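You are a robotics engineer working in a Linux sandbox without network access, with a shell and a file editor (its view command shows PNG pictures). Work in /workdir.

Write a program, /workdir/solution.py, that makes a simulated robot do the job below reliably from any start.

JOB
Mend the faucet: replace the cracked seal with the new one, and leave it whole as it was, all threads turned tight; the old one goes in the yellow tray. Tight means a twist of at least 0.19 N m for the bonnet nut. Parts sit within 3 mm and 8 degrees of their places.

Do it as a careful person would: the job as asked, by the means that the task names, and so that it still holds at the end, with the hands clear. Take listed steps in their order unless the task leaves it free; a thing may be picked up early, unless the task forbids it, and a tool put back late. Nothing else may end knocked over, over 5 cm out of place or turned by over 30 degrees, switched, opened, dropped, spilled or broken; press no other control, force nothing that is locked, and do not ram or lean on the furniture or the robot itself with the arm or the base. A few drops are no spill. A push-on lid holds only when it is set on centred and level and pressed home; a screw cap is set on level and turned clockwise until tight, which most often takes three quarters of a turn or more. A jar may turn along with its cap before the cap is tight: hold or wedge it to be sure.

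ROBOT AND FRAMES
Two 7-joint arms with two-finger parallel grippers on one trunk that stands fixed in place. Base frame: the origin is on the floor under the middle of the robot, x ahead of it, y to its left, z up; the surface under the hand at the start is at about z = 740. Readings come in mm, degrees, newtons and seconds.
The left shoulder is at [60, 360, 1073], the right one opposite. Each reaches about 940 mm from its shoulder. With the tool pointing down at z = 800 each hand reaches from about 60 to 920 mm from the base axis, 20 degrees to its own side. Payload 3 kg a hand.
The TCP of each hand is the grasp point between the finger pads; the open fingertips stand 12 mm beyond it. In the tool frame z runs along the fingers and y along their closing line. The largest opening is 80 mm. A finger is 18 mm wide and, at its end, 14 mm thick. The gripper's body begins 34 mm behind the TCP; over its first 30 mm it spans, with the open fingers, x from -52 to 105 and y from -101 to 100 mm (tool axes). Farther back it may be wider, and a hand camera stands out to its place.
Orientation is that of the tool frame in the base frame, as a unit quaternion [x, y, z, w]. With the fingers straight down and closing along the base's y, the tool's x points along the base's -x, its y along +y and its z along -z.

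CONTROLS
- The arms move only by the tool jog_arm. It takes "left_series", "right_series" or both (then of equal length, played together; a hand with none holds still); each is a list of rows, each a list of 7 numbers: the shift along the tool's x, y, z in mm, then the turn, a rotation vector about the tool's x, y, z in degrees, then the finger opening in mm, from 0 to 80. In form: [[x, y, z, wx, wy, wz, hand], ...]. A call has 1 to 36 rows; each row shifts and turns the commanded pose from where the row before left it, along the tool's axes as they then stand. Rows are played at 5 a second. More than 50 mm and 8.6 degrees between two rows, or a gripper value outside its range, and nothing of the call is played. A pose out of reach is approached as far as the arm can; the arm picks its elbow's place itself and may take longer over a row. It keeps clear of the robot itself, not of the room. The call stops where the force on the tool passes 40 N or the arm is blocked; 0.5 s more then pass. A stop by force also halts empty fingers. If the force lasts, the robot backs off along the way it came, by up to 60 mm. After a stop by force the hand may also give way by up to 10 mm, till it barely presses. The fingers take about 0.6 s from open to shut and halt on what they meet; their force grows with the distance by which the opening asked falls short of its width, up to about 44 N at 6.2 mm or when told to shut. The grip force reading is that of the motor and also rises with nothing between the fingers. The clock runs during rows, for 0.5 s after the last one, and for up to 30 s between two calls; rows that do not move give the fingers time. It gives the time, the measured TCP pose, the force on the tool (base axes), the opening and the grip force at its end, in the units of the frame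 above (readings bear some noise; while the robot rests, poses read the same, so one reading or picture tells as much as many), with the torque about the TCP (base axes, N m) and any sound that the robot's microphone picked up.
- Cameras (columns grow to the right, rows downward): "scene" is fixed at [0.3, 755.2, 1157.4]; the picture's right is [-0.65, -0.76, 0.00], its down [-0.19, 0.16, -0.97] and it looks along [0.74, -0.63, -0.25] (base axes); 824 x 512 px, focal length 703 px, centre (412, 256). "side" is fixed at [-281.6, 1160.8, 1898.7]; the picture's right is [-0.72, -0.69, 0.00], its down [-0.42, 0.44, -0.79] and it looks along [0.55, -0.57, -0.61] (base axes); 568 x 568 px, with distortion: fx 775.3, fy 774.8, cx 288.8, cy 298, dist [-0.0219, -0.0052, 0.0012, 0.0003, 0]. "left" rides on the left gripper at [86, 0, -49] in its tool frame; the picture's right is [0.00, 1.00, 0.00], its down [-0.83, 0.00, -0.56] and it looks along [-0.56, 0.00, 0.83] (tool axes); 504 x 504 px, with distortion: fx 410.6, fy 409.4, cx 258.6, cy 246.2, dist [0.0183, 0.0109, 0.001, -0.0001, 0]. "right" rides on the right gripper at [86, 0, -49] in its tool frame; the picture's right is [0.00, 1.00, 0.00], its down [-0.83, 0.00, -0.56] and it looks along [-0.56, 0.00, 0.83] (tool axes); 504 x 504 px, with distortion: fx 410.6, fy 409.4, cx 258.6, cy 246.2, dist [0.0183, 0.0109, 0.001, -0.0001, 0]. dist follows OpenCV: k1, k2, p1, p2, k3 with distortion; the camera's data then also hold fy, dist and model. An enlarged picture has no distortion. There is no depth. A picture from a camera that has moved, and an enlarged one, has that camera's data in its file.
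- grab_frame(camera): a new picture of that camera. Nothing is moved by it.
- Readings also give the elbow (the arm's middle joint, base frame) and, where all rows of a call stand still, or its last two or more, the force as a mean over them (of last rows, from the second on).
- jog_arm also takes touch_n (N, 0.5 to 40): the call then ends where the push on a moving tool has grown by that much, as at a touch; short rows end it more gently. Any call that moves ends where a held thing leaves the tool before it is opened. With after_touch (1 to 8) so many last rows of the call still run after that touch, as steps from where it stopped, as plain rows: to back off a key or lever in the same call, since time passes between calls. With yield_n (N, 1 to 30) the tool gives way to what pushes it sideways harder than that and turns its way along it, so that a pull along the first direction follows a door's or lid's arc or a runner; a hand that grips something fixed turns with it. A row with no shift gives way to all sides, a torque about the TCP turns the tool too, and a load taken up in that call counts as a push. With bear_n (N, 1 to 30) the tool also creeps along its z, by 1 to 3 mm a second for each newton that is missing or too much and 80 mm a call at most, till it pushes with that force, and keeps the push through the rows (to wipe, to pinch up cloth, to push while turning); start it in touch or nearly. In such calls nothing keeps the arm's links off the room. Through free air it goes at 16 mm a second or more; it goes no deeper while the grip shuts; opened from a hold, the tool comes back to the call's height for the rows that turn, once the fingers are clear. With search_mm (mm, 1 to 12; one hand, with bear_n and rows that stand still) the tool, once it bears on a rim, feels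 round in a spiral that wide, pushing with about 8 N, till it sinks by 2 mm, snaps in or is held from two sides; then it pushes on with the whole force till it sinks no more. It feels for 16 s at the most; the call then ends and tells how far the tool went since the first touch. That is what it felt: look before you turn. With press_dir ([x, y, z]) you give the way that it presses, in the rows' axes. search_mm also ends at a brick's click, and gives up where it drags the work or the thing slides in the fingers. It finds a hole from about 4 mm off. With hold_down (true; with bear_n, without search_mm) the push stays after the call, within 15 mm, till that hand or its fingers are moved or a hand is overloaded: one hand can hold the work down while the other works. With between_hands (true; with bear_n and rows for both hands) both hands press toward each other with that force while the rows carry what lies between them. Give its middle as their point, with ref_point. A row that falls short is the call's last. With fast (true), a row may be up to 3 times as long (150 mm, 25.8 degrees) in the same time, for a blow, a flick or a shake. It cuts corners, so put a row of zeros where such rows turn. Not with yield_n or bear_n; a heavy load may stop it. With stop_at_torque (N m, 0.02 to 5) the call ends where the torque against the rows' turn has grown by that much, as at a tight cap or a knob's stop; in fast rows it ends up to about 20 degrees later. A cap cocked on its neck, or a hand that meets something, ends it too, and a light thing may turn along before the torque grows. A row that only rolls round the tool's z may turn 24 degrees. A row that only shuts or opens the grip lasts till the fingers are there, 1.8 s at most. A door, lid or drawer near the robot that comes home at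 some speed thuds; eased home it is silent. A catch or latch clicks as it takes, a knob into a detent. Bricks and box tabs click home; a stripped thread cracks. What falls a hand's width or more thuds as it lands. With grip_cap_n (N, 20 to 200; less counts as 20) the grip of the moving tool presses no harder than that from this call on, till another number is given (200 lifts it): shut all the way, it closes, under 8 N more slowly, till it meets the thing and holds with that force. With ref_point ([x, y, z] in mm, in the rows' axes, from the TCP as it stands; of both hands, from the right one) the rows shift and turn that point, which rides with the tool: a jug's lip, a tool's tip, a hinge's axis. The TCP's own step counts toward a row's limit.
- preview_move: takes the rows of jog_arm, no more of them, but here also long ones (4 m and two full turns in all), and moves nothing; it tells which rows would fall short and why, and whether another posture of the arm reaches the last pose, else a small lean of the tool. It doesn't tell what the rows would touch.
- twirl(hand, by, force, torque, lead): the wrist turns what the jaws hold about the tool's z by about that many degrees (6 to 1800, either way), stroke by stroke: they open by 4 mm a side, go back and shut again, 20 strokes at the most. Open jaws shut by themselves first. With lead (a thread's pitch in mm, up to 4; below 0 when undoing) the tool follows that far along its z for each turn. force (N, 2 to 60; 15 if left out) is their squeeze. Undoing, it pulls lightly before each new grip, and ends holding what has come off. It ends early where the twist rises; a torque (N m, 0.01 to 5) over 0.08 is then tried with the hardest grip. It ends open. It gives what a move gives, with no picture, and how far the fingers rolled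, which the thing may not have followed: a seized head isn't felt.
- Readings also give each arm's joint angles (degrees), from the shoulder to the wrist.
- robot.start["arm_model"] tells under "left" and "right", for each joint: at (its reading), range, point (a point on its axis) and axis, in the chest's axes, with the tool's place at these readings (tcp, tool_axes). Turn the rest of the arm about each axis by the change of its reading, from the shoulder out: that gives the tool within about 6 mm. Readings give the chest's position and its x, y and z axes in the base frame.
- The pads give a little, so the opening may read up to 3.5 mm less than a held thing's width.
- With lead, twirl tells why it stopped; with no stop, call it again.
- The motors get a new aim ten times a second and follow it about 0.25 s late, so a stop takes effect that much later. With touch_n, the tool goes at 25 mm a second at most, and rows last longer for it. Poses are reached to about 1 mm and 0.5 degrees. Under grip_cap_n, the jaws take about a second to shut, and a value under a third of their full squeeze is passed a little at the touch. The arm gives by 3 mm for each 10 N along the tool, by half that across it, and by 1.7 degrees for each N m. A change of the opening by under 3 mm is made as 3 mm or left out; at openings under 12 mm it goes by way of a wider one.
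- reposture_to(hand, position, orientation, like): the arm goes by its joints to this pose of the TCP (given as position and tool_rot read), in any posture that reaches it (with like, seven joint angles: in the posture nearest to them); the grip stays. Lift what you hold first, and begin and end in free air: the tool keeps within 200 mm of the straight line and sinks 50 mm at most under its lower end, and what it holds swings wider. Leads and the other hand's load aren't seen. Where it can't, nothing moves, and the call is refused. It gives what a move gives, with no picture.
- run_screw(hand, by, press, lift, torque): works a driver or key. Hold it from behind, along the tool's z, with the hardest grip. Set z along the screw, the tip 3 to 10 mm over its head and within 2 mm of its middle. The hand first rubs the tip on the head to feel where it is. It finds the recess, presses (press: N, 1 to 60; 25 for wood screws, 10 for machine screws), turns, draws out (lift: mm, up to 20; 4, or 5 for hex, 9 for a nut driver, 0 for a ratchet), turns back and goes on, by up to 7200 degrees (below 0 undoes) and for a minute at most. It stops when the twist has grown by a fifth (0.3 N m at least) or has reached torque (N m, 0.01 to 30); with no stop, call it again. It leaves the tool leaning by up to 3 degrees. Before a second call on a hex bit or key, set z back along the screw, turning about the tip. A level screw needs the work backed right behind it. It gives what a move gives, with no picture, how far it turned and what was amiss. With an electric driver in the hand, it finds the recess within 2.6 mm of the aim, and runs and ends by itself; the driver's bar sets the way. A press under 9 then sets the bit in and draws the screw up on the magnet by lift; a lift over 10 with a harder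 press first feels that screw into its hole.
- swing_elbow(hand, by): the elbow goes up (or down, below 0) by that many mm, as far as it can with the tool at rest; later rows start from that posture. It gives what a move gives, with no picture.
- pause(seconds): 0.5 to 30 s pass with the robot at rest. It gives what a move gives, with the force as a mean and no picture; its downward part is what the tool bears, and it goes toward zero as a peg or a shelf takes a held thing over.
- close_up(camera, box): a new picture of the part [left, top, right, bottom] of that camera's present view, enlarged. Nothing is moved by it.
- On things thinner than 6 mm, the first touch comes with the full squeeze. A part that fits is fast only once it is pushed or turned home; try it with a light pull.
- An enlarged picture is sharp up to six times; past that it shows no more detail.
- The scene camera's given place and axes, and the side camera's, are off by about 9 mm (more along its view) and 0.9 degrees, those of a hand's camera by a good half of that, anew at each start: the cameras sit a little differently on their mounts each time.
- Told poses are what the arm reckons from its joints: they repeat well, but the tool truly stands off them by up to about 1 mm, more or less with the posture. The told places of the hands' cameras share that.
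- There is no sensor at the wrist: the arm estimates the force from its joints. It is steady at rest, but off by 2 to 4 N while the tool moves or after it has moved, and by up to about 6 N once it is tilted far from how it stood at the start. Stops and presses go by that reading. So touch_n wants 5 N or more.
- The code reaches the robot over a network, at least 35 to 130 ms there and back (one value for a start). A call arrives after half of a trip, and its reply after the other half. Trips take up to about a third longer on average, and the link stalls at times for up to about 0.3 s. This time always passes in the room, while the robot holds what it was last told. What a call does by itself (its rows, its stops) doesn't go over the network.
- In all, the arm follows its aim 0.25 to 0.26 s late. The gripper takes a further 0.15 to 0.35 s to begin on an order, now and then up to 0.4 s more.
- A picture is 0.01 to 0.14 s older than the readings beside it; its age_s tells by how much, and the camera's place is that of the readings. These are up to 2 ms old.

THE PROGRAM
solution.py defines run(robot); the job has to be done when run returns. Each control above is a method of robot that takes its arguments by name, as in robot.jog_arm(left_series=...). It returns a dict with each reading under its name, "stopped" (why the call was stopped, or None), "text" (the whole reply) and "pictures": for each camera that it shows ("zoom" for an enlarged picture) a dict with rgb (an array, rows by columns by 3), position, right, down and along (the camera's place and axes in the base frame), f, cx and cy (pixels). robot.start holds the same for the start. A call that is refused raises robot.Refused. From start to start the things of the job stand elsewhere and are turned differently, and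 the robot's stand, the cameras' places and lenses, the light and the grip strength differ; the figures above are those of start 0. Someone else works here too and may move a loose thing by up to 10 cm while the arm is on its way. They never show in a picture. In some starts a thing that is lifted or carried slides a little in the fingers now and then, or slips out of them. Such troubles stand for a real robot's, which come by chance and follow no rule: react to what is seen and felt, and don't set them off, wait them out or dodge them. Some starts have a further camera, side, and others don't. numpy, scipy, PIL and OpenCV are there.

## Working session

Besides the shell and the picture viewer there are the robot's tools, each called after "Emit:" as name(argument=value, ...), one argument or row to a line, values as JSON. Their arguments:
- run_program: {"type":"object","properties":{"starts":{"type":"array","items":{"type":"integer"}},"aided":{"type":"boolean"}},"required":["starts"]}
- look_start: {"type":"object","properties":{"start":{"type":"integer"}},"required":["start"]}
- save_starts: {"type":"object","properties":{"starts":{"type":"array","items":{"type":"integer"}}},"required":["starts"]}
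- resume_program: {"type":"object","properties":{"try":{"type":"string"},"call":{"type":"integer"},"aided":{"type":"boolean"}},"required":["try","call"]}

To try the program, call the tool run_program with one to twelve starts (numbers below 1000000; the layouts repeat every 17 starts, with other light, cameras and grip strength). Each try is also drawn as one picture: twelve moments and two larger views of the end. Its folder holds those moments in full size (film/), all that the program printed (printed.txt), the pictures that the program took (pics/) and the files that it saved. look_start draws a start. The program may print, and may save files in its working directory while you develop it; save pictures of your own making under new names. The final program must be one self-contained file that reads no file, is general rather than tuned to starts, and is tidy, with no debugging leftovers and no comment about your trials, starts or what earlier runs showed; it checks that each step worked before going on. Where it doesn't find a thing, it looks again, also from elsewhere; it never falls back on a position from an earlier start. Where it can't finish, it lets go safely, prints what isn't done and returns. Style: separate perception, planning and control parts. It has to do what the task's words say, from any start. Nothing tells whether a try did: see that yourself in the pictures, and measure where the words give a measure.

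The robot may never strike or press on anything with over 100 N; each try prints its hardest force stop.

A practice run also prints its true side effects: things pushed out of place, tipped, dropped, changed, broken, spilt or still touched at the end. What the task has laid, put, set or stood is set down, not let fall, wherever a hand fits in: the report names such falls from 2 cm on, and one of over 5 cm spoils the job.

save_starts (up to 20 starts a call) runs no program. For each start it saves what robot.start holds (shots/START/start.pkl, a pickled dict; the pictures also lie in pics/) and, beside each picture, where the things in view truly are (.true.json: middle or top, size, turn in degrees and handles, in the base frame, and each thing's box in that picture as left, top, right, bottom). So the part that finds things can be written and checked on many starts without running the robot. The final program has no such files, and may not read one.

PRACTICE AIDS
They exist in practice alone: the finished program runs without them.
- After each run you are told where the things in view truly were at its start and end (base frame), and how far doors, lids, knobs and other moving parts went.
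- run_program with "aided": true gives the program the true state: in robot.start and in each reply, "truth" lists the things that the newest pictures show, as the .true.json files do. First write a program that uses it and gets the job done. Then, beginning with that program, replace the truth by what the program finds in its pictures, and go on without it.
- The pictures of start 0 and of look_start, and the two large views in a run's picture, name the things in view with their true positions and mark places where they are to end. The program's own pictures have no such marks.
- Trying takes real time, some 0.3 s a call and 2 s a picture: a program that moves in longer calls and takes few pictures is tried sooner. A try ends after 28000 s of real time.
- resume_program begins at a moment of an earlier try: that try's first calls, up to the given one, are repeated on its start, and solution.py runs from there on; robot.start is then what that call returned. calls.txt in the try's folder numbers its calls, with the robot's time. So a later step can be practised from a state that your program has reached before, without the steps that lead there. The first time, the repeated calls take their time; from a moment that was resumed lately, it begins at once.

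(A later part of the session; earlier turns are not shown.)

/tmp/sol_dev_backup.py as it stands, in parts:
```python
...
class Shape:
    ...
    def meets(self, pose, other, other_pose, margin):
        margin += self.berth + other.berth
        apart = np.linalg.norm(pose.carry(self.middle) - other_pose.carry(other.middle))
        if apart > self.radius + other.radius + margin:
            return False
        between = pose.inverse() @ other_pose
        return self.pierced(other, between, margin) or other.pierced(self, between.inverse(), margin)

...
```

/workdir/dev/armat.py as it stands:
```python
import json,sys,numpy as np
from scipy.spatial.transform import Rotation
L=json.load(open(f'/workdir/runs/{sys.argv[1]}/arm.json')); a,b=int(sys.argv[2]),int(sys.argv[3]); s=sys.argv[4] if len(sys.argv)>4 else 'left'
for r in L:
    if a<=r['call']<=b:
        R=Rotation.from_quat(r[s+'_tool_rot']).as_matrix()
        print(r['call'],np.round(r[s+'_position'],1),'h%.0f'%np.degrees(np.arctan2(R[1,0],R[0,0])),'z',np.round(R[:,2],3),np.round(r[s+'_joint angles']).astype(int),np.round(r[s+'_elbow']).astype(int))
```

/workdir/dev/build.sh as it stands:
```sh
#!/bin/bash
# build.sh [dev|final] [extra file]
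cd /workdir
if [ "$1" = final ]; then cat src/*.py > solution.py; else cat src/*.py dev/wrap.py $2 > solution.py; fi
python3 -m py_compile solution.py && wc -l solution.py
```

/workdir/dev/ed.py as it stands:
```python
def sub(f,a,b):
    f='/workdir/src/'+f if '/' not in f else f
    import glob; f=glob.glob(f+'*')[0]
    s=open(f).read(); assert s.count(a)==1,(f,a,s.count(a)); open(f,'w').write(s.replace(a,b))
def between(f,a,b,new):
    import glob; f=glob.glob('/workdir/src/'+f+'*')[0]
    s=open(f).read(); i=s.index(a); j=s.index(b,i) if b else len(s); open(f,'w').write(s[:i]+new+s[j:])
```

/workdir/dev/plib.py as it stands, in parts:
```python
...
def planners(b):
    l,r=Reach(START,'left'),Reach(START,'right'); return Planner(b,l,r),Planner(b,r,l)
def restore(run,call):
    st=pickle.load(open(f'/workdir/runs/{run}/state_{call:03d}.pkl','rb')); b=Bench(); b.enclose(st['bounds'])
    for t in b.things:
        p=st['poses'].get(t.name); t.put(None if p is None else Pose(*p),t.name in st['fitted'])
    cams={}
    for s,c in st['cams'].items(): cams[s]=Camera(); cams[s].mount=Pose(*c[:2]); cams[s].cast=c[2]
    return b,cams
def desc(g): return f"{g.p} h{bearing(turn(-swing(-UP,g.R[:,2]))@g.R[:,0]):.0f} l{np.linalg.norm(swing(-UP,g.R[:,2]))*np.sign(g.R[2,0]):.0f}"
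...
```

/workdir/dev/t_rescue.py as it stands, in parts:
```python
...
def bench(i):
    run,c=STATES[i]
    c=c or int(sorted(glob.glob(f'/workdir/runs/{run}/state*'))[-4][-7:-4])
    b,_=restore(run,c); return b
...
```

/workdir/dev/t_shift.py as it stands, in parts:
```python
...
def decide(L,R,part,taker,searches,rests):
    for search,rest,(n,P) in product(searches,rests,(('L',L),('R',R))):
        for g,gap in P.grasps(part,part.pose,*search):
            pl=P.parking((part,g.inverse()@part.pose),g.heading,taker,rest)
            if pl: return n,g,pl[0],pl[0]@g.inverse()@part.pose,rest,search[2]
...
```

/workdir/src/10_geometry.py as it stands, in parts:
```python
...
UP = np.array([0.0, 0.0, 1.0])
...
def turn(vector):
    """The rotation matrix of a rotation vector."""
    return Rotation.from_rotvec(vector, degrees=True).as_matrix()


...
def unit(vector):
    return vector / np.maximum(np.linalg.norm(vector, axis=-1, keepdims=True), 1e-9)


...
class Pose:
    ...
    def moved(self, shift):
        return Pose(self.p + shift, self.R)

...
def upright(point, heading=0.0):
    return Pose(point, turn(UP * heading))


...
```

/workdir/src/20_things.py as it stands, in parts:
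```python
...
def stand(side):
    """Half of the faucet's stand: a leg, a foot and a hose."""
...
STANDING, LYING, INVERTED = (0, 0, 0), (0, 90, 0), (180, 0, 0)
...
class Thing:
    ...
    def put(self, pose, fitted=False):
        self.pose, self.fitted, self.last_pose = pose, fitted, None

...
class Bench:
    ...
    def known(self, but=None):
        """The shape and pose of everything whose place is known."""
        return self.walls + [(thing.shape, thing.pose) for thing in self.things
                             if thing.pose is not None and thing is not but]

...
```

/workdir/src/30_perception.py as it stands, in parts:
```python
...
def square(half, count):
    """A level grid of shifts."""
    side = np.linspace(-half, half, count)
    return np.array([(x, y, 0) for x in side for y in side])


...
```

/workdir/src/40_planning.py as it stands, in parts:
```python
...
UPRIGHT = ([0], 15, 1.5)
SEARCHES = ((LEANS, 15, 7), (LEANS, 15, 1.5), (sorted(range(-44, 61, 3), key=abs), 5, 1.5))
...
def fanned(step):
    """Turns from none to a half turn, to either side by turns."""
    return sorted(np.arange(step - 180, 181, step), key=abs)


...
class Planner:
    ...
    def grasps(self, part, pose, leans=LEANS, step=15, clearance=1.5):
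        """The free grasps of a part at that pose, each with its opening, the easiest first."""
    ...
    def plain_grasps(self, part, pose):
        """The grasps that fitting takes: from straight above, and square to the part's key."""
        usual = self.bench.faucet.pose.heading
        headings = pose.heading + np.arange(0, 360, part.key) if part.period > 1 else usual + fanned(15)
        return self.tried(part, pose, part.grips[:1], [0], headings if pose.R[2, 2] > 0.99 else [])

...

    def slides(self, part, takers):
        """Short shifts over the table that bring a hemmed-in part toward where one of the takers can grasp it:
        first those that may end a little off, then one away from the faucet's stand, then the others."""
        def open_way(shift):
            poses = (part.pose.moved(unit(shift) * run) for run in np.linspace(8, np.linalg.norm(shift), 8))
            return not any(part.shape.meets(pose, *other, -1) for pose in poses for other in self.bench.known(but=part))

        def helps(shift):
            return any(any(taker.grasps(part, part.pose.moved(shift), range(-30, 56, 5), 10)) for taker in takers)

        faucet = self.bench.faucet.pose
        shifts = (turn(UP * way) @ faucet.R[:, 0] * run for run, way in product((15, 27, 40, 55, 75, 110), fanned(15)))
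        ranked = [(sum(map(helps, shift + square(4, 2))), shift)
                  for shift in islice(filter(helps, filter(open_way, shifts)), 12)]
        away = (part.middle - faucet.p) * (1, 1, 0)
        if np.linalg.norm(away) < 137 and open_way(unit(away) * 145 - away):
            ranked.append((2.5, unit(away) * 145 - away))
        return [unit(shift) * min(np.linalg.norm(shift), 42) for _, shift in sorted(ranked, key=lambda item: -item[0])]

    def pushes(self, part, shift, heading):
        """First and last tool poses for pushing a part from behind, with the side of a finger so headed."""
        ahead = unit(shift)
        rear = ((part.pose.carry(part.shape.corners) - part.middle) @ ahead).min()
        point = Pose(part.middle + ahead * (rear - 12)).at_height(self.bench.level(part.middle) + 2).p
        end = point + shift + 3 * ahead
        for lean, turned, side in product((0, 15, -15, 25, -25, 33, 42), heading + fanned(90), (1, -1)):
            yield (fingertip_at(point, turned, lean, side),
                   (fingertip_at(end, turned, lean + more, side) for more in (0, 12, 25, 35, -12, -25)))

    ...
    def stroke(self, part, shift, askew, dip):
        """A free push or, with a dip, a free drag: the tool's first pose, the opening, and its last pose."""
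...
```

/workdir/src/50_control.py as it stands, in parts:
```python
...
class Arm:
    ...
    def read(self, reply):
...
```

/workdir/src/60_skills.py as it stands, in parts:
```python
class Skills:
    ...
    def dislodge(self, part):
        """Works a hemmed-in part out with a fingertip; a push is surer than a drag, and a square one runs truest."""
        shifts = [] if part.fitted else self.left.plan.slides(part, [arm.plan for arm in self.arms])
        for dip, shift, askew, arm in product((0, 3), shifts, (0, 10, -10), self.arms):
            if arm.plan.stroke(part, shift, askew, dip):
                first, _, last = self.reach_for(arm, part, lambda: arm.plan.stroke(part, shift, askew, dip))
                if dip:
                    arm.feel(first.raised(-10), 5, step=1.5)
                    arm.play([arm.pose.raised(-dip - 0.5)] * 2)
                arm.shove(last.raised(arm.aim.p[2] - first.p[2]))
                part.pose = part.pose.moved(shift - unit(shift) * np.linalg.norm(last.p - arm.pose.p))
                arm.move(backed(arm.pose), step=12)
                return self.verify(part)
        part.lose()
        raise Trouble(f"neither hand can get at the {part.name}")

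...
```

```bash
cd /workdir && sed -n '/STEP put_on new seal/,$p' runs/087_start307/printed.txt | cut -c1-130 | head -60; echo; sed -n '/STEP put_on new seal/,+45p' runs/087_start305/printed.txt | cut -c1-130; python3 dev/armat.py 087_start305 138 150 left
```

```text
STEP put_on new seal c117 t401 cpu44
  121 trk new seal s0.30 (757.0 21.1 741.1) h-118 t0.0 E(0.0 1.1 0.7)
  123 trk new seal s0.30 (757.2 21.0 741.1) h-118 t0.1 E(0.2 1.0 0.7)
  125 feel r (-0.2 0.3 35.4)>(-0.1 -0.1 0.0) h180 l0 w79.9
  141 trk new seal s0.60 (799.4 27.6 741.1) h-133 t0.1 E(-0.6 1.5 1.7)
  143 trk new seal s0.68 (800.2 26.6 740.8) h-133 t0.1 E(0.2 0.6 1.4)
  145 trk new seal s0.68 (800.0 26.9 740.7) h-133 t0.2 E(0.0 0.8 1.3)
  147 feel l (-9.1 -0.6 33.8)>(0.2 0.1 -0.5) h3 l15 w79.7
  154 trk new seal s0.53 (815.7 28.1 740.7) h-132 t0.2 E(0.7 1.1 1.3)
Trying again: neither hand can get at the new seal
  156 id new seal s0.49 (815.4 27.9 740.0) h45 t0.0 E(0.4 0.9 0.6) 5s
  160 id new seal s0.48 (815.5 27.9 740.5) h-130 t0.0 E(0.5 0.9 1.1) 10s
Trying again: neither hand can get at the new seal
  162 id new seal s0.46 (815.9 27.4 740.0) h49 t0.0 E(0.9 0.4 0.6) 5s
  166 id new seal s0.50 (815.2 28.0 740.4) h50 t0.0 E(0.2 1.0 1.0) 9s
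Trying again: neither hand can get at the new seal
  168 id new seal s0.48 (816.1 27.2 740.0) h-134 t0.0 E(1.1 0.2 0.6) 5s
  172 id new seal s0.49 (815.5 27.8 740.0) h49 t0.0 E(0.5 0.8 0.6) 9s
Trying again: neither hand can get at the new seal
  174 id new seal s0.47 (815.7 27.7 740.0) h-132 t0.0 E(0.7 0.8 0.6) 5s
  178 id new seal s0.52 (815.2 27.9 740.5) h-131 t0.0 E(0.2 0.9 1.1) 10s
Trying again: neither hand can get at the new seal
  180 id new seal s0.48 (815.4 27.3 740.0) h-134 t0.0 E(0.4 0.3 0.6) 5s
  184 id new seal s0.50 (815.4 27.9 740.1) h50 t0.0 E(0.4 0.9 0.7) 9s
Trying again: neither hand can get at the new seal
  186 id new seal s0.47 (815.8 27.6 740.0) h49 t0.0 E(0.8 0.6 0.6) 4s
  190 id new seal s0.51 (815.2 28.1 740.5) h48 t0.1 E(0.2 1.1 1.1) 9s
Trying again: neither hand can get at the new seal
  192 id new seal s0.48 (815.5 27.6 740.0) h47 t0.0 E(0.5 0.6 0.6) 5s
  196 id new seal s0.50 (815.4 27.8 740.2) h-131 t0.0 E(0.4 0.8 0.8) 9s
Trying again: neither hand can get at the new seal
  198 id new seal s0.48 (816.1 27.7 740.0) h-131 t0.0 E(1.1 0.7 0.6) 4s
  202 id new seal s0.51 (815.2 27.9 740.6) h-130 t0.1 E(0.1 0.9 1.2) 9s
Stopped: neither hand can get at the new seal. Not done: put on the new seal, put on the cartridge, put on the ring, put on the nu
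END calls 204 t974 cpu1014 elbow-359.2
                                                                                                                                  

STEP put_on new seal c120 t405 cpu45
  124 trk new seal s0.69 (862.9 53.3 740.4) h54 t0.1 E(-0.1 -0.7 1.0)
  126 trk new seal s0.72 (863.3 53.2 740.3) h54 t0.1 E(0.3 -0.8 0.9)
  128 feel r (-18.9 -2.8 30.9)>(0.2 0.6 -0.1) h370 l33 w80.0
  137 trk new seal s0.58 (862.6 66.6 740.2) h54 t0.1 E(1.6 -0.4 0.8)
  140 trk new seal s0.83 (861.6 66.9 740.2) h54 t0.1 E(0.6 -0.1 0.8)
  142 trk new seal s0.82 (861.7 66.9 740.1) h54 t0.1 E(0.7 -0.1 0.7)
   STOPPED 144 stopped in row 9 (left hand): the arm was blocked; the commanded pose is now the measured one
  144 feel l (-11.0 7.9 32.7)>(0.1 0.7 2.2) h-35 l22 w56.0 touch
Trying again: the fingers touched something on their way to the new seal
  151 trk new seal s0.57 (862.7 66.6 740.1) h54 t0.1 E(1.7 -0.4 0.7)
  153 trk new seal s0.83 (862.1 66.6 739.9) h54 t0.0 E(1.1 -0.4 0.5)
  155 trk new seal s0.82 (862.1 66.2 740.0) h54 t0.1 E(1.1 -0.8 0.6)
  157 feel l (-9.6 10.6 33.0)>(-0.3 0.2 -1.0) h135 l23 w56.0
  159 feel l (0.3 0.7 -16.8)>(0.2 0.9 -1.0) h135 l23 w33.1
  160 held new seal s0.87 (862.8 67.1 755.8) h53 t0.2 E(0.8 -1.0 0.4) mv(0.2 0.2 -0.2)
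  163 held new seal s0.89 (418.2 394.5 762.4) h9 t1.9 E(0.2 -1.7 -0.1) mv(-0.2 0.1 -2.6)
  165 held new seal s0.85 (420.7 394.9 765.4) h9 t0.3 E(0.7 -1.1 -0.0) mv(0.5 0.0 0.2)
  167 feel l (-0.0 -0.2 14.8)>(0.2 -0.2 4.6) h90 l25 w33.1 touch
  171 trk new seal s0.84 (420.9 395.4 739.7) h9 t0.1 E(0.9 -0.6 0.3)
  173 trk new seal s0.82 (420.6 396.4 739.9) h9 t0.1 E(0.6 0.4 0.5)
  175 trk new seal s0.84 (420.7 396.2 739.9) h9 t0.1 E(0.7 0.2 0.5)
  177 feel l (-0.5 0.4 35.0)>(0.2 -0.2 0.2) h9 l0 w56.0
  179 feel l (0.2 -0.1 -15.8)>(-0.3 0.5 -0.2) h9 l0 w33.1
  180 held new seal s0.74 (420.3 396.4 755.6) h9 t0.6 E(0.3 0.5 0.2) mv(0.1 -0.5 0.2)
  182 held new seal s0.73 (671.0 70.3 885.1) h90 t0.3 E(1.0 0.3 0.7) mv(0.8 0.0 0.7)
  185 feel l (0.5 0.1 24.2)>(-0.0 0.1 4.8) h90 l1 w33.6 touch
  190 stk new seal s0.89 (670.3 69.5 856.0) h90 t0.7 E(0.3 0.5 0.6) off(-0.1 0.3 0.0)
STEP put_on cartridge c190 t628 cpu110
  192 trk cartridge s0.54 (419.9 244.5 740.0) h91 t0.2 E(0.9 -0.6 0.5)
  194 trk cartridge s0.55 (420.1 244.2 739.9) h90 t0.2 E(1.1 -0.9 0.4)
  196 feel l (0.6 -0.2 35.3)>(0.5 -0.2 -0.1) h90 l0 w55.7
  198 feel l (0.5 -0.3 -16.2)>(0.8 0.3 0.4) h90 l0 w33.9
  199 held cartridge s0.76 (421.5 245.0 757.2) h90 t0.8 E(0.4 -0.4 0.7) mv(1.0 0.3 0.7)
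  201 held cartridge s0.75 (671.6 69.8 884.7) h89 t0.3 E(0.6 -1.4 -0.8) mv(0.1 0.2 -1.1)
  204 feel l (0.0 0.6 16.2)>(0.4 -0.1 3.6) h90 l1 w33.9 touch
  209 stk cartridge s0.77 (670.9 69.3 865.0) h90 t0.6 E(0.9 -1.1 0.5) off(-0.4 -0.3 -0.0)
STEP put_on ring c209 t656 cpu113
  211 stk ring s0.82 (670.9 69.1 896.3) h90 t0.2 E(0.9 0.1 0.4) off(-0.5 -0.3 -0.1)
STEP put_on nut c211 t658 cpu114
  213 trk nut s0.76 (512.2 -45.3 740.1) h162 t0.1 E(1.1 -0.3 -0.4)
  215 trk nut s0.76 (512.1 -45.2 739.9) h162 t0.1 E(1.0 -0.2 -0.6)
  217 feel l (0.1 -0.6 35.6)>(0.3 -0.1 0.4) h102 l0 w69.9
  219 feel l (0.2 0.1 -15.7)>(-0.4 -0.1 0.1) h102 l0 w46.1
  220 held nut s0.81 (511.8 -45.1 756.0) h162 t0.2 E(0.9 -1.1 -0.5) mv(0.5 0.2 0.4)
  222 held nut s0.80 (671.2 70.2 948.4) h150 t0.3 E(1.3 -0.9 -0.1) mv(0.5 -0.1 -0.1)
138 [866.4  40.5 997.1] h-35 z [ 0.304 -0.218 -0.928] [   7   67   38   37  -32   61 -187] [ 368  271 1137]
139 [848.1  76.5 797.5] h-35 z [ 0.304 -0.218 -0.928] [  -1   74   35   57  -38   38 -183] [ 383  319 1098]
141 [848.2  76.6 797.7] h-35 z [ 0.304 -0.218 -0.928] [  -1   74   35   57  -38   38 -183] [ 383  319 1098]
143 [850.7  74.8 788.6] h-35 z [ 0.308 -0.213 -0.927] [   0   75   35   55  -38   38 -184] [ 383  313 1087]
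144 [861.8  67.6 758.1] h-35 z [ 0.31  -0.211 -0.927] [   5   85   35   39  -36   41 -188] [ 375  284 1033]
145 [860.2  68.9 761.6] h-35 z [ 0.31  -0.211 -0.927] [   4   83   34   42  -37   40 -187] [ 377  289 1043]
146 [861.   32.3 974.9] h-35 z [ 0.31  -0.211 -0.927] [   6   66   38   43  -33   57 -185] [ 368  278 1143]
147 [ 629.2  213.8 1144.9] h96 z [-0.024 -0.086 -0.996] [-16   6  30 102   2  74 -71] [ 169  348 1381]
148 [ 479.9  331.  1247.6] h180 z [-0.238 -0.006 -0.971] [-28 -17  26 107   7 102  -3] [  58  318 1397]
149 [ 480.4  330.1 1248. ] h180 z [-0.242  0.002 -0.97 ] [  3 -15   1 106   1 102   4] [  60  359 1400]
150 [717.6 119.9 937.2] h160 z [ 0.239 -0.086 -0.967] [ 14  29   7 104  -6  33   4] [ 274  298 1311]
```

View /workdir/runs/087_start307/film.png

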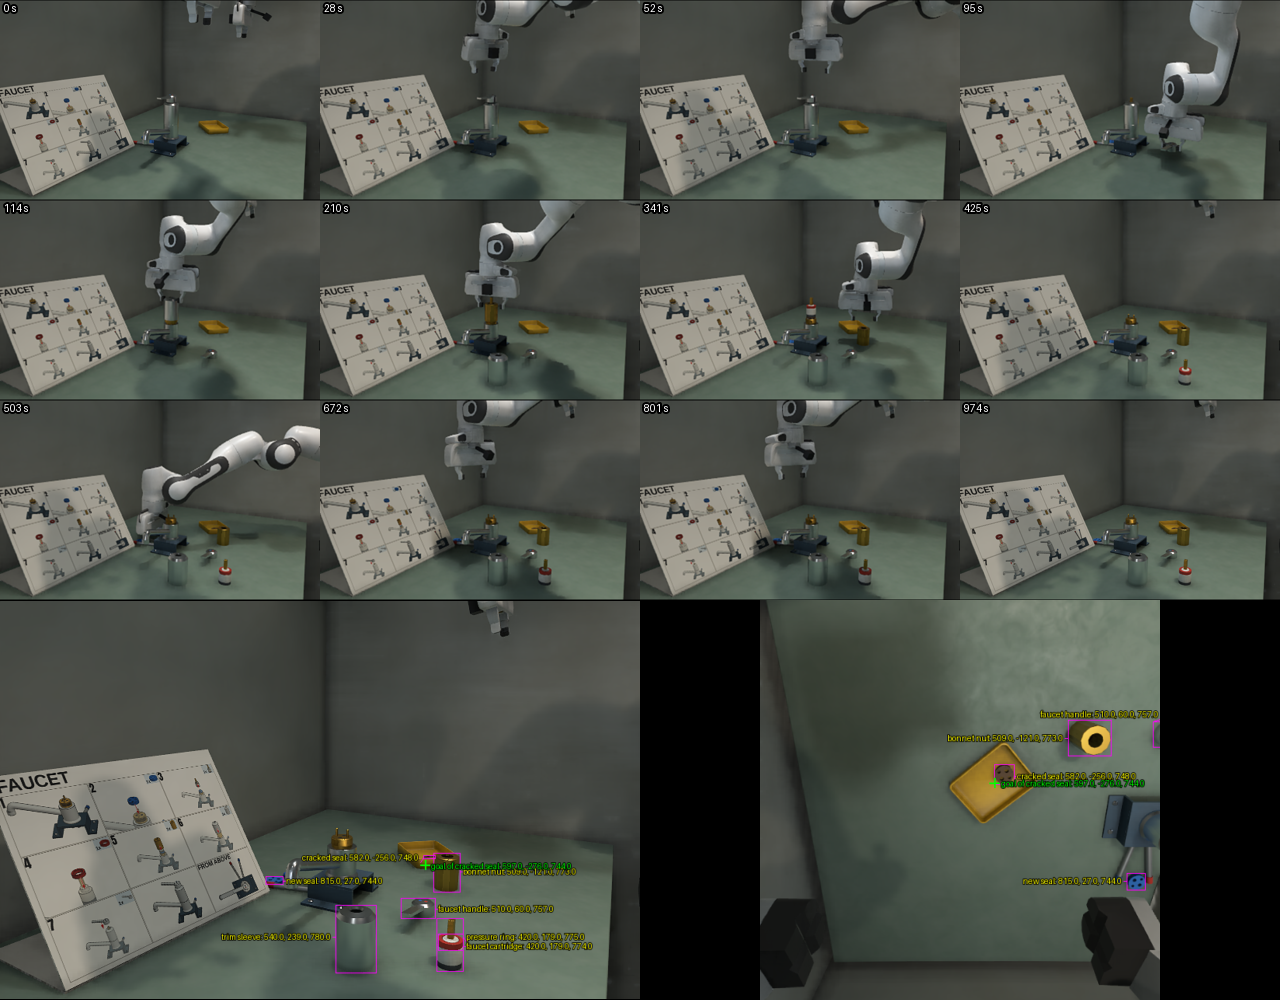

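```bash
cd /workdir/dev && cat t_shift.py; cat t_why.py; for r in ../runs/0[6-8]*; do n=${r##*start}; if [ $((n%17)) = 1 ]; then echo "$r $(grep -c 'Trying' $r/printed.txt) $(grep -E 'mended|Stopped' $r/printed.txt | cut -c1-40)"; sed -n '/STEP put_on new seal/,/STEP put_on cart/p' $r/printed.txt | grep -E 'trk new|feel' | awk '{ if ($2=="trk") printf "%s %s ", $6,$7; else printf "[%s %s %s] ", $3,$(NF-2-($NF=="touch")),$(NF-1-($NF=="touch")) }' | cut -c1-330; echo; fi; done
```

```text
from t_why import *
def decide(L,R,part,taker,searches,rests):
    for search,rest,(n,P) in product(searches,rests,(('L',L),('R',R))):
        for g,gap in P.grasps(part,part.pose,*search):
            pl=P.parking((part,g.inverse()@part.pose),g.heading,taker,rest)
            if pl: return n,g,pl[0],pl[0]@g.inverse()@part.pose,rest,search[2]
def ready(L,R,part,v=True):
    t=time.time(); out=[]
    for i in range(5):
        if any(L.plain_grasps(part,part.pose)): out.append('ready'); break
        d=decide(L,R,part,L,(UPRIGHT,),(STANDING,)) or decide(L,R,part,L,SEARCHES,part.rests)
        if not d: out.append('STUCK'); break
        out.append(f"{d[0]} {desc(d[1])} > {desc(d[2])} c{d[5]}" if v else d[0]+str(part.rests.index(d[4]) if not isinstance(d[4],np.ndarray) else 'e')); part.put(part.settled(d[3],740))
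    return out,round(time.time()-t,1)
if __name__=='__main__':
    b,_=restore('060_start4',188); L,R=planners(b); print({t.name:t.pose.p[:2] for t in b.things if t.pose})
    c=b.cartridge
    for h in (-170,-84,6,96):
        c.put(lying(c,(560,220),h)); print(h,ready(L,R,c))
    c.put(lying(c,(560,220),96)); H=(96,-84); table(L,c,(0,20,-20),H)
    b,_=restore('060_start11',int(sorted(glob.glob('/workdir/runs/060_start11/state*'))[-4][-7:-4])); L,R=planners(b)
    for h in (5,95,185,275):
        b.nut.put(lying(b.nut,(587,305),h)); print(h,ready(L,R,b.nut))
from plib import *
def lying(part,mid,h):
    p=Pose(R=turn(LYING)).turned(UP*h); return part.shape.resting(p.moved(np.array([*mid,0])-p.carry(part.shape.middle)))
def table(P,part,leans,heads,height=None):
    for l in leans:
        o=[]
        for h in heads:
            g=tool_pose(part.pose.carry(UP*(height or part.grips[0])),h,l); g=g.raised(max(TABLE+1.4-FINGER.lowest(g),0))
            w=next((w for w in (why(P,backed(g,k),part.width+11,but=part) for k in (0,20,45)) if w!='ok'),'ok'); o.append(w)
        print('%4d'%l,' '.join(o))
if __name__=='__main__':
    b,_=restore('060_start7',96); L,R=planners(b); s=b.old_seal; s.put(upright((882,-54,740),72))
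    print({t.name:t.pose.p for t in b.things if t.pose})
    H=range(-180,180,15); print('    ',' '.join('%2d'%((h//10)%36) for h in H))
    table(R,s,(20,26,32,38,45,52,-20,-26,-32),H)
    print(sorted(glob.glob('/workdir/runs/060_start4/state*')))
../runs/062_start1  

../runs/063_start1 0 
(757.6 19.4 [l h0 l0] 

../runs/064_start1 2 The faucet is mended.
(756.5 19.3 (758.4 19.1 (757.9 18.0 [r h360 l0] (799.0 19.1 (800.8 17.3 (800.6 17.6 [r h360 l0] (846.9 19.1 (846.3 19.6 (846.9 19.8 [l h230 l15] [l h230 l15] (845.5 17.7 (846.2 16.2 (846.1 16.3 [r h390 l28] [r h390 l28] (843.2 13.9 (843.2 12.8 (843.7 12.9 [r h390 l28] [r h390 l28] (841.8 10.8 (842.1 9.9 (842.1 9.9 [r h340 l15] [

../runs/065_start35 9 Stopped: neither hand can get at the new

../runs/066_start18 10 Stopped: the new seal is not where it sh
(757.3 19.7 (757.3 19.7 [l h10 l0] (800.6 18.9 (807.3 31.5 (806.3 33.9 (806.4 33.6 [l h-10 l28] [l h-10 l28] (806.9 27.6 (799.6 26.7 (802.0 21.8 (801.5 21.3 (800.2 23.9 (807.3 30.1 (808.3 29.5 (808.9 27.9 (809.0 27.6 [l h-10 l28] [l h-10 l28] (810.9 21.8 (800.4 23.4 (800.6 23.3 [l h-10 l28] [l h-10 l28] (799.2 23.2 (806.3 29.9 (

../runs/066_start35 1 The faucet is mended.
(756.9 19.7 (756.8 19.9 [l h10 l0] (797.3 24.7 (798.0 24.4 (797.9 24.2 [l h2 l15] (814.3 25.5 (814.2 24.9 (814.1 25.1 [r h350 l15] [r h350 l15] (822.9 14.0 (822.6 13.5 (823.1 14.3 [r h245 l26] [r h245 l26] [r h290 l26] (420.0 -211.2 (420.6 -210.7 (420.7 -210.5 [l h120 l0] [l h120 l0] [l h90 l1] 

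../runs/067_start103 2 The faucet is mended.
(756.7 20.2 (756.8 20.4 [r h181 l0] (799.3 20.8 (799.8 21.4 (799.8 21.7 [r h355 l0] (836.2 16.7 (835.5 18.2 (835.7 18.3 [r h70 l43] [r h70 l43] [r h115 l41] (420.3 -211.7 (420.5 -212.7 (420.7 -213.1 [l h104 l0] [l h104 l0] [l h90 l0] 

../runs/074_start120 1 The faucet is mended.
(756.6 20.1 (757.0 20.1 [r h180 l0] (799.0 21.1 (799.4 21.2 (799.0 20.7 (799.1 20.9 [r h345 l0] (838.7 11.5 (837.6 11.2 (837.8 11.5 [r h70 l43] [r h70 l43] [r h115 l45] (420.1 -205.1 (420.3 -205.3 (420.3 -205.5 [l h111 l0] [l h111 l0] [l h90 l0] 

../runs/075_start137 0 The faucet is mended.
(758.6 19.8 (758.3 19.7 [r h180 l0] (800.5 18.6 (800.9 19.1 (800.7 19.4 [r h345 l0] (840.5 8.2 (841.2 8.8 (841.1 9.2 [r h70 l46] [r h70 l46] [r h115 l48] (421.1 -209.5 (420.4 -210.4 (420.2 -210.3 [l h111 l0] [l h111 l0] [l h90 l1] 

../runs/079_start205 0 The faucet is mended.

../runs/080_start205 0 

../runs/082_start154 1 The faucet is mended.
(758.5 21.1 (758.6 21.1 [r h180 l0] (801.7 20.8 (801.6 20.7 (801.2 20.7 [r h345 l0] (840.1 12.1 (840.5 12.3 (840.3 12.3 [r h70 l46] [r h70 l46] [r h160 l46] (570.3 -120.7 (570.5 -120.5 (557.0 -72.7 (557.1 -72.6 [l h156 l0] [l h156 l0] [l h90 l0] [l h91 l4] 

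../runs/084_start171 7 The faucet is mended.
(757.2 20.6 (757.0 20.7 [r h180 l0] (799.9 21.6 (799.6 21.4 (799.6 21.8 (799.6 21.9 (799.5 22.0 [r h355 l0] (800.2 21.0 (800.2 21.5 (800.1 21.6 [l h0 l15] (816.0 23.4 (816.0 23.1 (815.6 23.1 [l h-15 l15] (830.4 20.9 (829.2 20.9 (829.3 20.9 [r h75 l45] [r h75 l45] (732.3 -133.4 (732.4 -133.2 [r h90 l0] [r h90 l0] [r h135 l0] (421

../runs/085_start188 7 The faucet is mended.
(756.9 19.9 (757.3 20.0 [r h180 l0] (797.5 19.7 (798.6 18.1 (798.1 18.5 [r h345 l0] (836.5 10.5 (837.5 9.6 (837.7 9.3 (837.5 9.5 [r h70 l43] [r h70 l43] [r h385 l17] (408.7 -209.6 (408.0 -207.5 (408.0 -207.7 [l h15 l0] [l h15 l0] [l h90 l0] [l h90 l4] 

../runs/087_start307 8 Stopped: neither hand can get at the new
(757.0 21.1 (757.2 21.0 [r h180 l0] (799.4 27.6 (800.2 26.6 (800.0 26.9 [l h3 l15] (815.7 28.1 
grep: ../runs/062_start1/printed.txt: No such file or directory
grep: ../runs/062_start1/printed.txt: No such file or directory
sed: can't read ../runs/062_start1/printed.txt: No such file or directory
```

```bash
cd /workdir/dev && cat > t_l1f.py <<'EOF'
from t_shift import *
b,_=restore('087_start307',117); L,R=planners(b); s=b.new_seal
print({t.name:(t.pose.p[:2].round(),round(t.pose.heading)) for t in b.things if t.pose},b.bounds)
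# grasp map
for y in range(70,-41,-8):
    o=''
    for x in range(790,900,8):
        s.put(upright((x,y,740),50))
        if any(s.shape.meets(s.pose,*k,-1) for k in b.known(but=s)): o+=' #'; continue
        o+=' '+(''.join(n for n,P in (('L',L),('R',R)) if any(P.grasps(s,s.pose,range(-30,56,5),10)))or'.').replace('LR','B')
    print('%4d'%y,o,flush=True)
print('     x from 790 step 8')
s.put(upright((815.5,27.8,740),50))
t=time.time(); sl=L.slides(s,[L,R]); print(np.array(sl),time.time()-t)
for way in range(-180,180,15):
    sh=turn(UP*way)[:,0]*27
    r=[]
    for dip in (0,3):
        r.append(''.join(n+str(a) for a in (0,) for n,P in (('L',L),('R',R)) if P.stroke(s,sh,a,dip)))
    print(way,r,flush=True)
EOF
python3 t_l1f.py
```

```text
{'faucet': (array([670.,  21.]), 90), 'tray': (array([ 599., -277.]), -50), 'leaflet': (array([909., 278.]), -5), 'cracked seal': (array([ 582., -255.]), -28), 'new seal': (array([757.,  21.]), -117), 'cartridge': (array([420., 180.]), 91), 'nut': (array([ 510., -120.]), 105), 'sleeve': (array([540., 239.]), 90), 'handle': (array([510.,  25.]), 90)} [[ 300. -630.]
 [1050.  660.]]
  70  # # # # # # # # # # # # # #
  62  # # # # # # # # # # # # # #
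  54  # # # # # # # # # # # # # #
  46  # # # # # # . . . . . . . .
  38  # # # # # . . . . . . . . .
  30  # # # . . . . . . . . . . .
  22  . . . . . . R R . . . . . .
  14  . . . . . R R R R . . . . .
   6  # # # # # R R R R . . . . .
  -2  # # # # # # R R R . . . . .
 -10  # # # # # # R R R R . . . .
 -18  # # # # # # R R R R . . . .
 -26  # # # # # R R R R R R . . .
 -34  R B R # R R . R R R R . . .
     x from 790 step 8
[[ 23.4 -13.5   0. ]
 [ 19.1 -19.1   0. ]
 [ 13.5 -23.4   0. ]
 [ 34.6 -20.    0. ]
 [ 28.3 -28.3   0. ]
 [ 29.7 -29.7   0. ]
 [ 21.  -36.4   0. ]
 [ 21.  -36.4   0. ]
 [ 21.  -36.4   0. ]
 [ 29.7 -29.7   0. ]] 58.628872871398926
-180 ['', 'R0']
-165 ['', 'R0']
-150 ['', 'R0']
-135 ['', '']
-120 ['', '']
-105 ['', '']
-90 ['', '']
-75 ['', '']
-60 ['', '']
-45 ['', '']
-30 ['', '']
-15 ['', '']
0 ['R0', '']
15 ['R0', '']
30 ['', '']
45 ['', '']
60 ['', '']
75 ['', '']
90 ['', '']
105 ['', '']
120 ['', '']
135 ['', '']
150 ['', '']
165 ['', '']
```

```bash
cd /workdir/dev && cat > t_l1g.py <<'EOF'
from t_shift import *
b,_=restore('087_start307',117); L,R=planners(b); s=b.new_seal
part=int(sys.argv[1])
if part==0:
  for y in (34,31,28,25,22):
    o=''
    for x in range(822,870,6):
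        s.put(upright((x,y,740),50))
        if any(s.shape.meets(s.pose,*k,-1) for k in b.known(but=s)): o+=' #'; continue
        o+=' '+(''.join(n for n,P in (('L',L),('R',R)) if any(P.grasps(s,s.pose,*SEARCHES[2])))or'.').replace('LR','B')
    print('%4d'%y,o,flush=True)
  print('     x from 822 step 6')
else:
  for xy in ((790,25),(800,27),(815.5,27.8),(830,28),(842,28),(856,28)):
    s.put(upright((*xy,740),50)); t=time.time(); o=[]
    for dip in (0,3):
      for n,P in (('L',L),('R',R)):
        ways=[way for way in range(-180,180,15) if any(P.stroke(s,turn(UP*way)[:,0]*15,a,dip) for a in (0,10,-10))]
        o.append(f"{'push' if dip==0 else 'drag'} {n} {ways}")
    print(xy,*o,'%.0fs'%(time.time()-t),flush=True)
EOF
(python3 t_l1g.py 0 > /tmp/g0.txt &) ; timeout 560 python3 t_l1g.py 1; cat /tmp/g0.txt
```

```text
(790, 25) push L [0, 15, 150] push R [-180, -165, 0, 15, 150] drag L [-180, -165, -150, -135, -120, -105, -90, -75, -60, -45, -30, 30, 45, 165] drag R [-180, -165, -150, -135, -120, -105, -90, -75, -60, -45, -30, -15, 0, 15, 30, 45, 165] 25s
(800, 27) push L [0, 15, 135] push R [0, 15, 30, 135] drag L [-180, -165, -150, -135, -120, -105, -90, -75, -60, -45, 165] drag R [-180, -165, -150, -135, -120, -105, -90, -75, -60, -45, -30, -15, 0, 15, 45, 165] 28s
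(815.5, 27.8) push L [-135, 0] push R [0, 15, 30, 45, 105, 120, 135] drag L [-165, -135, -105, -90, -75, 30, 45, 165] drag R [-180, -165, -150, -135, -120, -105, -90, -75, 150, 165] 30s
(830, 28) push L [] push R [-15, 0, 15, 30, 90, 105, 150] drag L [-120, -105, -90, -75, -60, 60, 75, 90, 105] drag R [-105] 34s
(842, 28) push L [45, 60] push R [0, 15, 45, 90] drag L [-135, -120, 90, 105, 120, 135] drag R [] 30s
(856, 28) push L [-30] push R [] drag L [] drag R [] 29s
  34  # . . . . . . .
  31  . . . . . . . .
  28  . . . . . . . .
  25  . . . . . . . .
  22  . R . R R R . .
     x from 822 step 6
```

```bash
cd /workdir/dev && cp -r ../src /tmp/src_before_stones && python3 - <<'EOF'
from ed import *
between('40', '    def slides(', '    def pushes(', '''    def slides(self, part, takers):
        """Groups of short shifts over the table for a hemmed-in part. First come those that bring it to where one
        of the takers can grasp it, then steps toward the roomiest such place, or away from the faucet's stand."""
        def open_way(shift):
            poses = (part.pose.moved(unit(shift) * run) for run in np.linspace(8, np.linalg.norm(shift), 8))
            return not any(part.shape.meets(pose, *other, -1) for pose in poses for other in self.bench.known(but=part))

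        def helps(shift):
            return any(any(taker.grasps(part, part.pose.moved(shift), range(-30, 56, 5), 10)) for taker in takers)

        def cut(shift, run):
            return unit(shift) * min(np.linalg.norm(shift), run)

        faucet = self.bench.faucet.pose
        shifts = (turn(UP * way) @ faucet.R[:, 0] * run for run, way in product((15, 27, 40, 55, 75, 110), fanned(15)))
        good = sorted(islice(filter(helps, filter(open_way, shifts)), 12),
                      key=lambda shift: -sum(map(helps, shift + square(4, 2))))
        yield [cut(shift, 42) for shift in good]
        away = (part.middle - faucet.p) * (1, 1, 0)
        goals = good[:1] + [unit(away) * 145 - away] * int(np.linalg.norm(away) < 137)
        steps = (turn(UP * aside) @ cut(goal, run) for goal, aside, run in product(goals, fanned(15)[:7], (42, 28, 14)))
        yield from ([step] for step in filter(open_way, steps))

''')
sub('60', '''        shifts = [] if part.fitted else self.left.plan.slides(part, [arm.plan for arm in self.arms])
        for dip, shift, askew, arm in product((0, 3), shifts, (0, 10, -10), self.arms):
''', '''        groups = [] if part.fitted else self.left.plan.slides(part, [arm.plan for arm in self.arms])
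        ways = (way for shifts in groups for way in product((0, 3), shifts, (0, 10, -10), self.arms))
        for dip, shift, askew, arm in ways:
''')
EOF
cat > t_l1h.py <<'EOF'
from t_shift import *
import os
def solve(L,R,s):
    out=[]
    for i in range(6):
        if any(L.plain_grasps(s,s.pose)): return out+['ready']
        d=decide(L,R,s,L,(UPRIGHT,),(STANDING,)) or decide(L,R,s,L,SEARCHES,s.rests)
        if d: return out+[f'{d[0]} {desc(d[1])[-9:]} c{d[5]}']
        ways=((k,w) for k,shifts in enumerate(L.slides(s,[L,R])) for w in product((0,3),shifts,(0,10,-10),(L,R)))
        w=next(((k,w) for k,w in ways if w[3].stroke(s,w[1],w[2],w[0])),None)
        if not w: return out+['STUCK']
        k,(dip,shift,askew,P)=w; s.put(s.pose.moved(shift))
        out.append(f"{'drag' if dip else 'push'}{'L' if P is L else 'R'}{k} ({s.pose.p[0]:.0f},{s.pose.p[1]:.0f})")
    return out+['MANY']
if __name__=='__main__':
  for run in sys.argv[1].split(','):
    t=open(f'/workdir/runs/{run}/printed.txt').read(); call=int(t.split('STEP put_on new seal c')[1].split()[0])
    b,_=restore(run,call); L,R=planners(b); s=b.new_seal; print(run,b.leaflet.pose.p[:2],round(b.leaflet.pose.heading,1),b.faucet.pose.p[:2],flush=True)
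    for xy in eval(sys.argv[2]):
        s.put(upright((*xy,740),50)); t=time.time(); print('  ',xy,*solve(L,R,s),'%.0fs'%(time.time()-t),flush=True)
EOF
(python3 t_l1h.py 087_start307 "[(757,21),(800,27),(815.5,27.8),(842,28),(800,14),(828,27)]" > /tmp/h0.txt 2>&1 &); (python3 t_l1h.py 085_start188,082_start154 "[(757,20),(800,20),(800,27),(815,28)]" > /tmp/h1.txt 2>&1 &) ; sleep 570; cat /tmp/h0.txt /tmp/h1.txt
```

```text
087_start307 [908.9 277.7] -4.5 [670.5  20.6]
   (757, 21) pushR1 (799,21) pushR0 (838,11) R ] h70 l43 c1.5 56s
   (800, 27) dragR3 (812,20) pushR0 (838,13) R ] h70 l43 c1.5 123s
   (815.5, 27.8) pushR13 (842,28) dragL0 (835,15) R ] h70 l43 c1.5 182s
   (842, 28) dragL0 (834,15) R ] h70 l43 c1.5 80s
   (800, 14) pushR0 (840,14) R ] h70 l46 c1.5 44s
   (828, 27) pushL0 (824,13) R -120 l-26 c1.5 82s
085_start188 [907.8 276.8] -4.4 [668.9  19.8]
   (757, 20) pushR0 (799,20) pushR0 (838,10) R ] h70 l43 c1.5 61s
   (800, 20) pushR0 (839,10) R ] h70 l43 c1.5 44s
   (800, 27) dragR3 (812,20) pushR0 (838,13) R ] h70 l43 c1.5 126s
   (815, 28) dragL9 (827,21) R ] h75 l40 c1.5 111s
082_start154 [908.2 279.5] -4.3 [670.6  20.2]
   (757, 20) pushR0 (799,20) pushR0 (838,10) R ] h60 l45 c1.5 58s
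   (800, 20) pushR0 (839,10) R ] h70 l43 c1.5 44s
```

```bash
cd /workdir && cat /tmp/h1.txt | tail -2; cat dev/resume.sh; dev/resume.sh 087_start307 117
```

```text
   (800, 20) pushR0 (839,10) R ] h70 l43 c1.5 44s
   (800, 27) dragR3 (812,20) pushR0 (838,13) R ] h70 l43 c1.5 128s
#!/bin/bash
# resume.sh run call [extra]
cd /workdir; python3 -c "
import base64; print('\nSTATE=pickle.loads(base64.b64decode(%r))'%base64.b64encode(open('runs/$1/state_%03d.pkl'%$2,'rb').read()))" > /tmp/state.py
dev/build.sh dev "/tmp/state.py $3"
1910 solution.py
```

Emit:
resume_program(
  try="087_start307",
  call=117,
  aided=true,
)

```text
start 307: the program ran to its end; ended at 791 s after 103 calls; force stops 0; side effects: none; picture: runs/088_start307/film.png
truly, at the start (base frame, mm): new seal middle [757.0, 20.0, 745.0], turned 62.0 degrees; faucet handle middle [670.0, 57.0, 936.0], turned -90.0 degrees; trim sleeve middle [670.0, 20.0, 879.0], turned -90.0 degrees; scrap top [599.0, -276.0, 744.0], turned 130.0 degrees; yellow tray middle [599.0, -276.0, 752.0], turned 130.0 degrees
truly, at the end (base frame, mm): new seal middle [996.0, -124.0, 757.0], turned 17.0 degrees; faucet cartridge middle [420.0, 179.0, 774.0], turned -89.0 degrees; pressure ring middle [420.0, 179.0, 775.0], turned -89.0 degrees; faucet handle middle [510.0, 60.0, 757.0], turned -90.0 degrees; bonnet nut middle [509.0, -121.0, 773.0], turned 30.0 degrees; trim sleeve middle [540.0, 239.0, 780.0], turned -90.0 degrees; cracked seal middle [582.0, -256.0, 748.0], turned 152.0 degrees; scrap top [597.0, -276.0, 744.0], turned 130.0 degrees
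```

```bash
cd /workdir && d=$(ls -d runs/* | tail -1); echo $d; sed -n '/STEP put_on new seal/,/STEP put_on cart/p' $d/printed.txt | cut -c1-130; tail -3 $d/printed.txt | cut -c1-100
```

```text
runs/088_start307
STEP put_on new seal c0 t401 cpu1
  4 trk new seal s0.32 (757.1 20.9 741.2) h-118 t0.1 E(0.1 0.9 0.8)
  6 trk new seal s0.32 (757.2 20.9 741.2) h-118 t0.1 E(0.2 0.9 0.8)
  8 feel r (0.1 -0.5 34.7)>(-0.2 -0.5 -1.0) h180 l0 w79.9
  24 trk new seal s0.64 (799.2 21.7 741.2) h-117 t0.1 E(0.2 1.7 1.8)
  28 trk new seal s0.69 (800.3 21.5 740.5) h-117 t0.1 E(1.3 1.5 1.1)
  30 trk new seal s0.69 (800.0 21.6 740.3) h-117 t0.2 E(1.0 1.6 0.9)
  32 feel r (0.3 -0.9 35.6)>(-0.3 -0.6 -0.1) h355 l0 w79.9
  43 trk new seal s0.64 (838.9 17.0 740.2) h-122 t0.2 E(-0.1 1.0 0.8)
  47 trk new seal s0.71 (838.9 17.5 740.4) h-122 t0.2 E(-0.1 1.5 1.0)
  49 trk new seal s0.69 (838.9 17.8 740.6) h-122 t0.2 E(-0.1 1.8 1.2)
  51 feel r (-9.2 -23.5 24.2)>(-0.2 -0.2 -0.6) h70 l46 w56.0
   STOPPED 52 stopped in row 2 (right hand): the held thing left the tool; the comma
  55 feel r (0.0 0.0 -15.9)>(-0.3 0.1 -0.1) h70 l46 w32.3
  56 held new seal s0.84 (838.8 17.6 755.3) h-122 t1.2 E(-0.2 1.7 -0.1) mv(0.0 -0.1 -1.3)
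   STOPPED 57 stopped in row 23 (right hand): the held thing left the tool; the comm
Trying again: the part slipped out of the fingers
  65 id new seal s0.42 (999.2 -127.8 756.6) h15 t90.3 E(1.9 0.7 -0.4) 4s
  69 id new seal s0.58 (995.6 -117.6 757.3) h16 t88.6 E(0.9 2.0 0.4)
Trying again: neither hand can get at the new seal
  71 id new seal s0.55 (999.0 -126.3 757.4) h16 t91.4 E(1.7 2.1 0.3)
  73 id new seal s0.58 (998.5 -126.3 757.4) h-71 t91.2 E(1.2 2.1 0.3)
Trying again: neither hand can get at the new seal
  75 id new seal s0.54 (998.7 -125.9 757.4) h16 t91.4 E(1.4 2.5 0.3)
  77 id new seal s0.56 (995.3 -117.7 757.2) h16 t88.3 E(0.6 1.9 0.4)
Trying again: neither hand can get at the new seal
  79 id new seal s0.55 (996.2 -117.5 757.0) h-70 t88.7 E(1.5 2.1 0.1)
  81 id new seal s0.56 (995.9 -117.4 757.1) h-72 t88.7 E(1.2 2.2 0.2)
Trying again: neither hand can get at the new seal
  83 id new seal s0.51 (998.3 -126.0 757.5) h16 t91.4 E(1.0 2.4 0.4)
  85 id new seal s0.57 (995.4 -117.4 757.1) h-70 t88.6 E(0.7 2.2 0.2) 3s
Trying again: neither hand can get at the new seal
  87 id new seal s0.52 (998.7 -126.2 757.2) h-71 t91.5 E(1.4 2.2 0.1)
  89 id new seal s0.55 (998.2 -126.5 757.6) h16 t91.5 E(0.9 1.9 0.5)
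Trying again: neither hand can get at the new seal
  91 id new seal s0.55 (998.6 -126.2 757.4) h-70 t91.2 E(1.3 2.2 0.3)
  93 id new seal s0.58 (995.8 -117.6 757.1) h-74 t88.8 E(1.1 2.0 0.2)
Trying again: neither hand can get at the new seal
  95 id new seal s0.53 (998.9 -126.1 757.2) h-71 t91.7 E(1.6 2.3 0.1)
  97 id new seal s0.56 (995.3 -117.4 757.2) h-71 t88.4 E(0.6 2.2 0.3)
Trying again: neither hand can get at the new seal
  99 id new seal s0.56 (998.3 -126.7 757.4) h16 t91.3 E(1.0 1.7 0.2)
  101 id new seal s0.56 (998.2 -126.2 757.3) h-73 t91.3 E(0.9 2.2 0.2)
Stopped: neither hand can get at the new seal. Not done: put on the new seal, put on the cartridge, put on the ring, put on the nu
END calls 103 t791 cpu153 elbow-367.0
                                                                                                                                  
Stopped: neither hand can get at the new seal. Not done: put on the new seal, put on the cartridge, 
END calls 103 t791 cpu153 elbow-367.0
                                                                                                    
```

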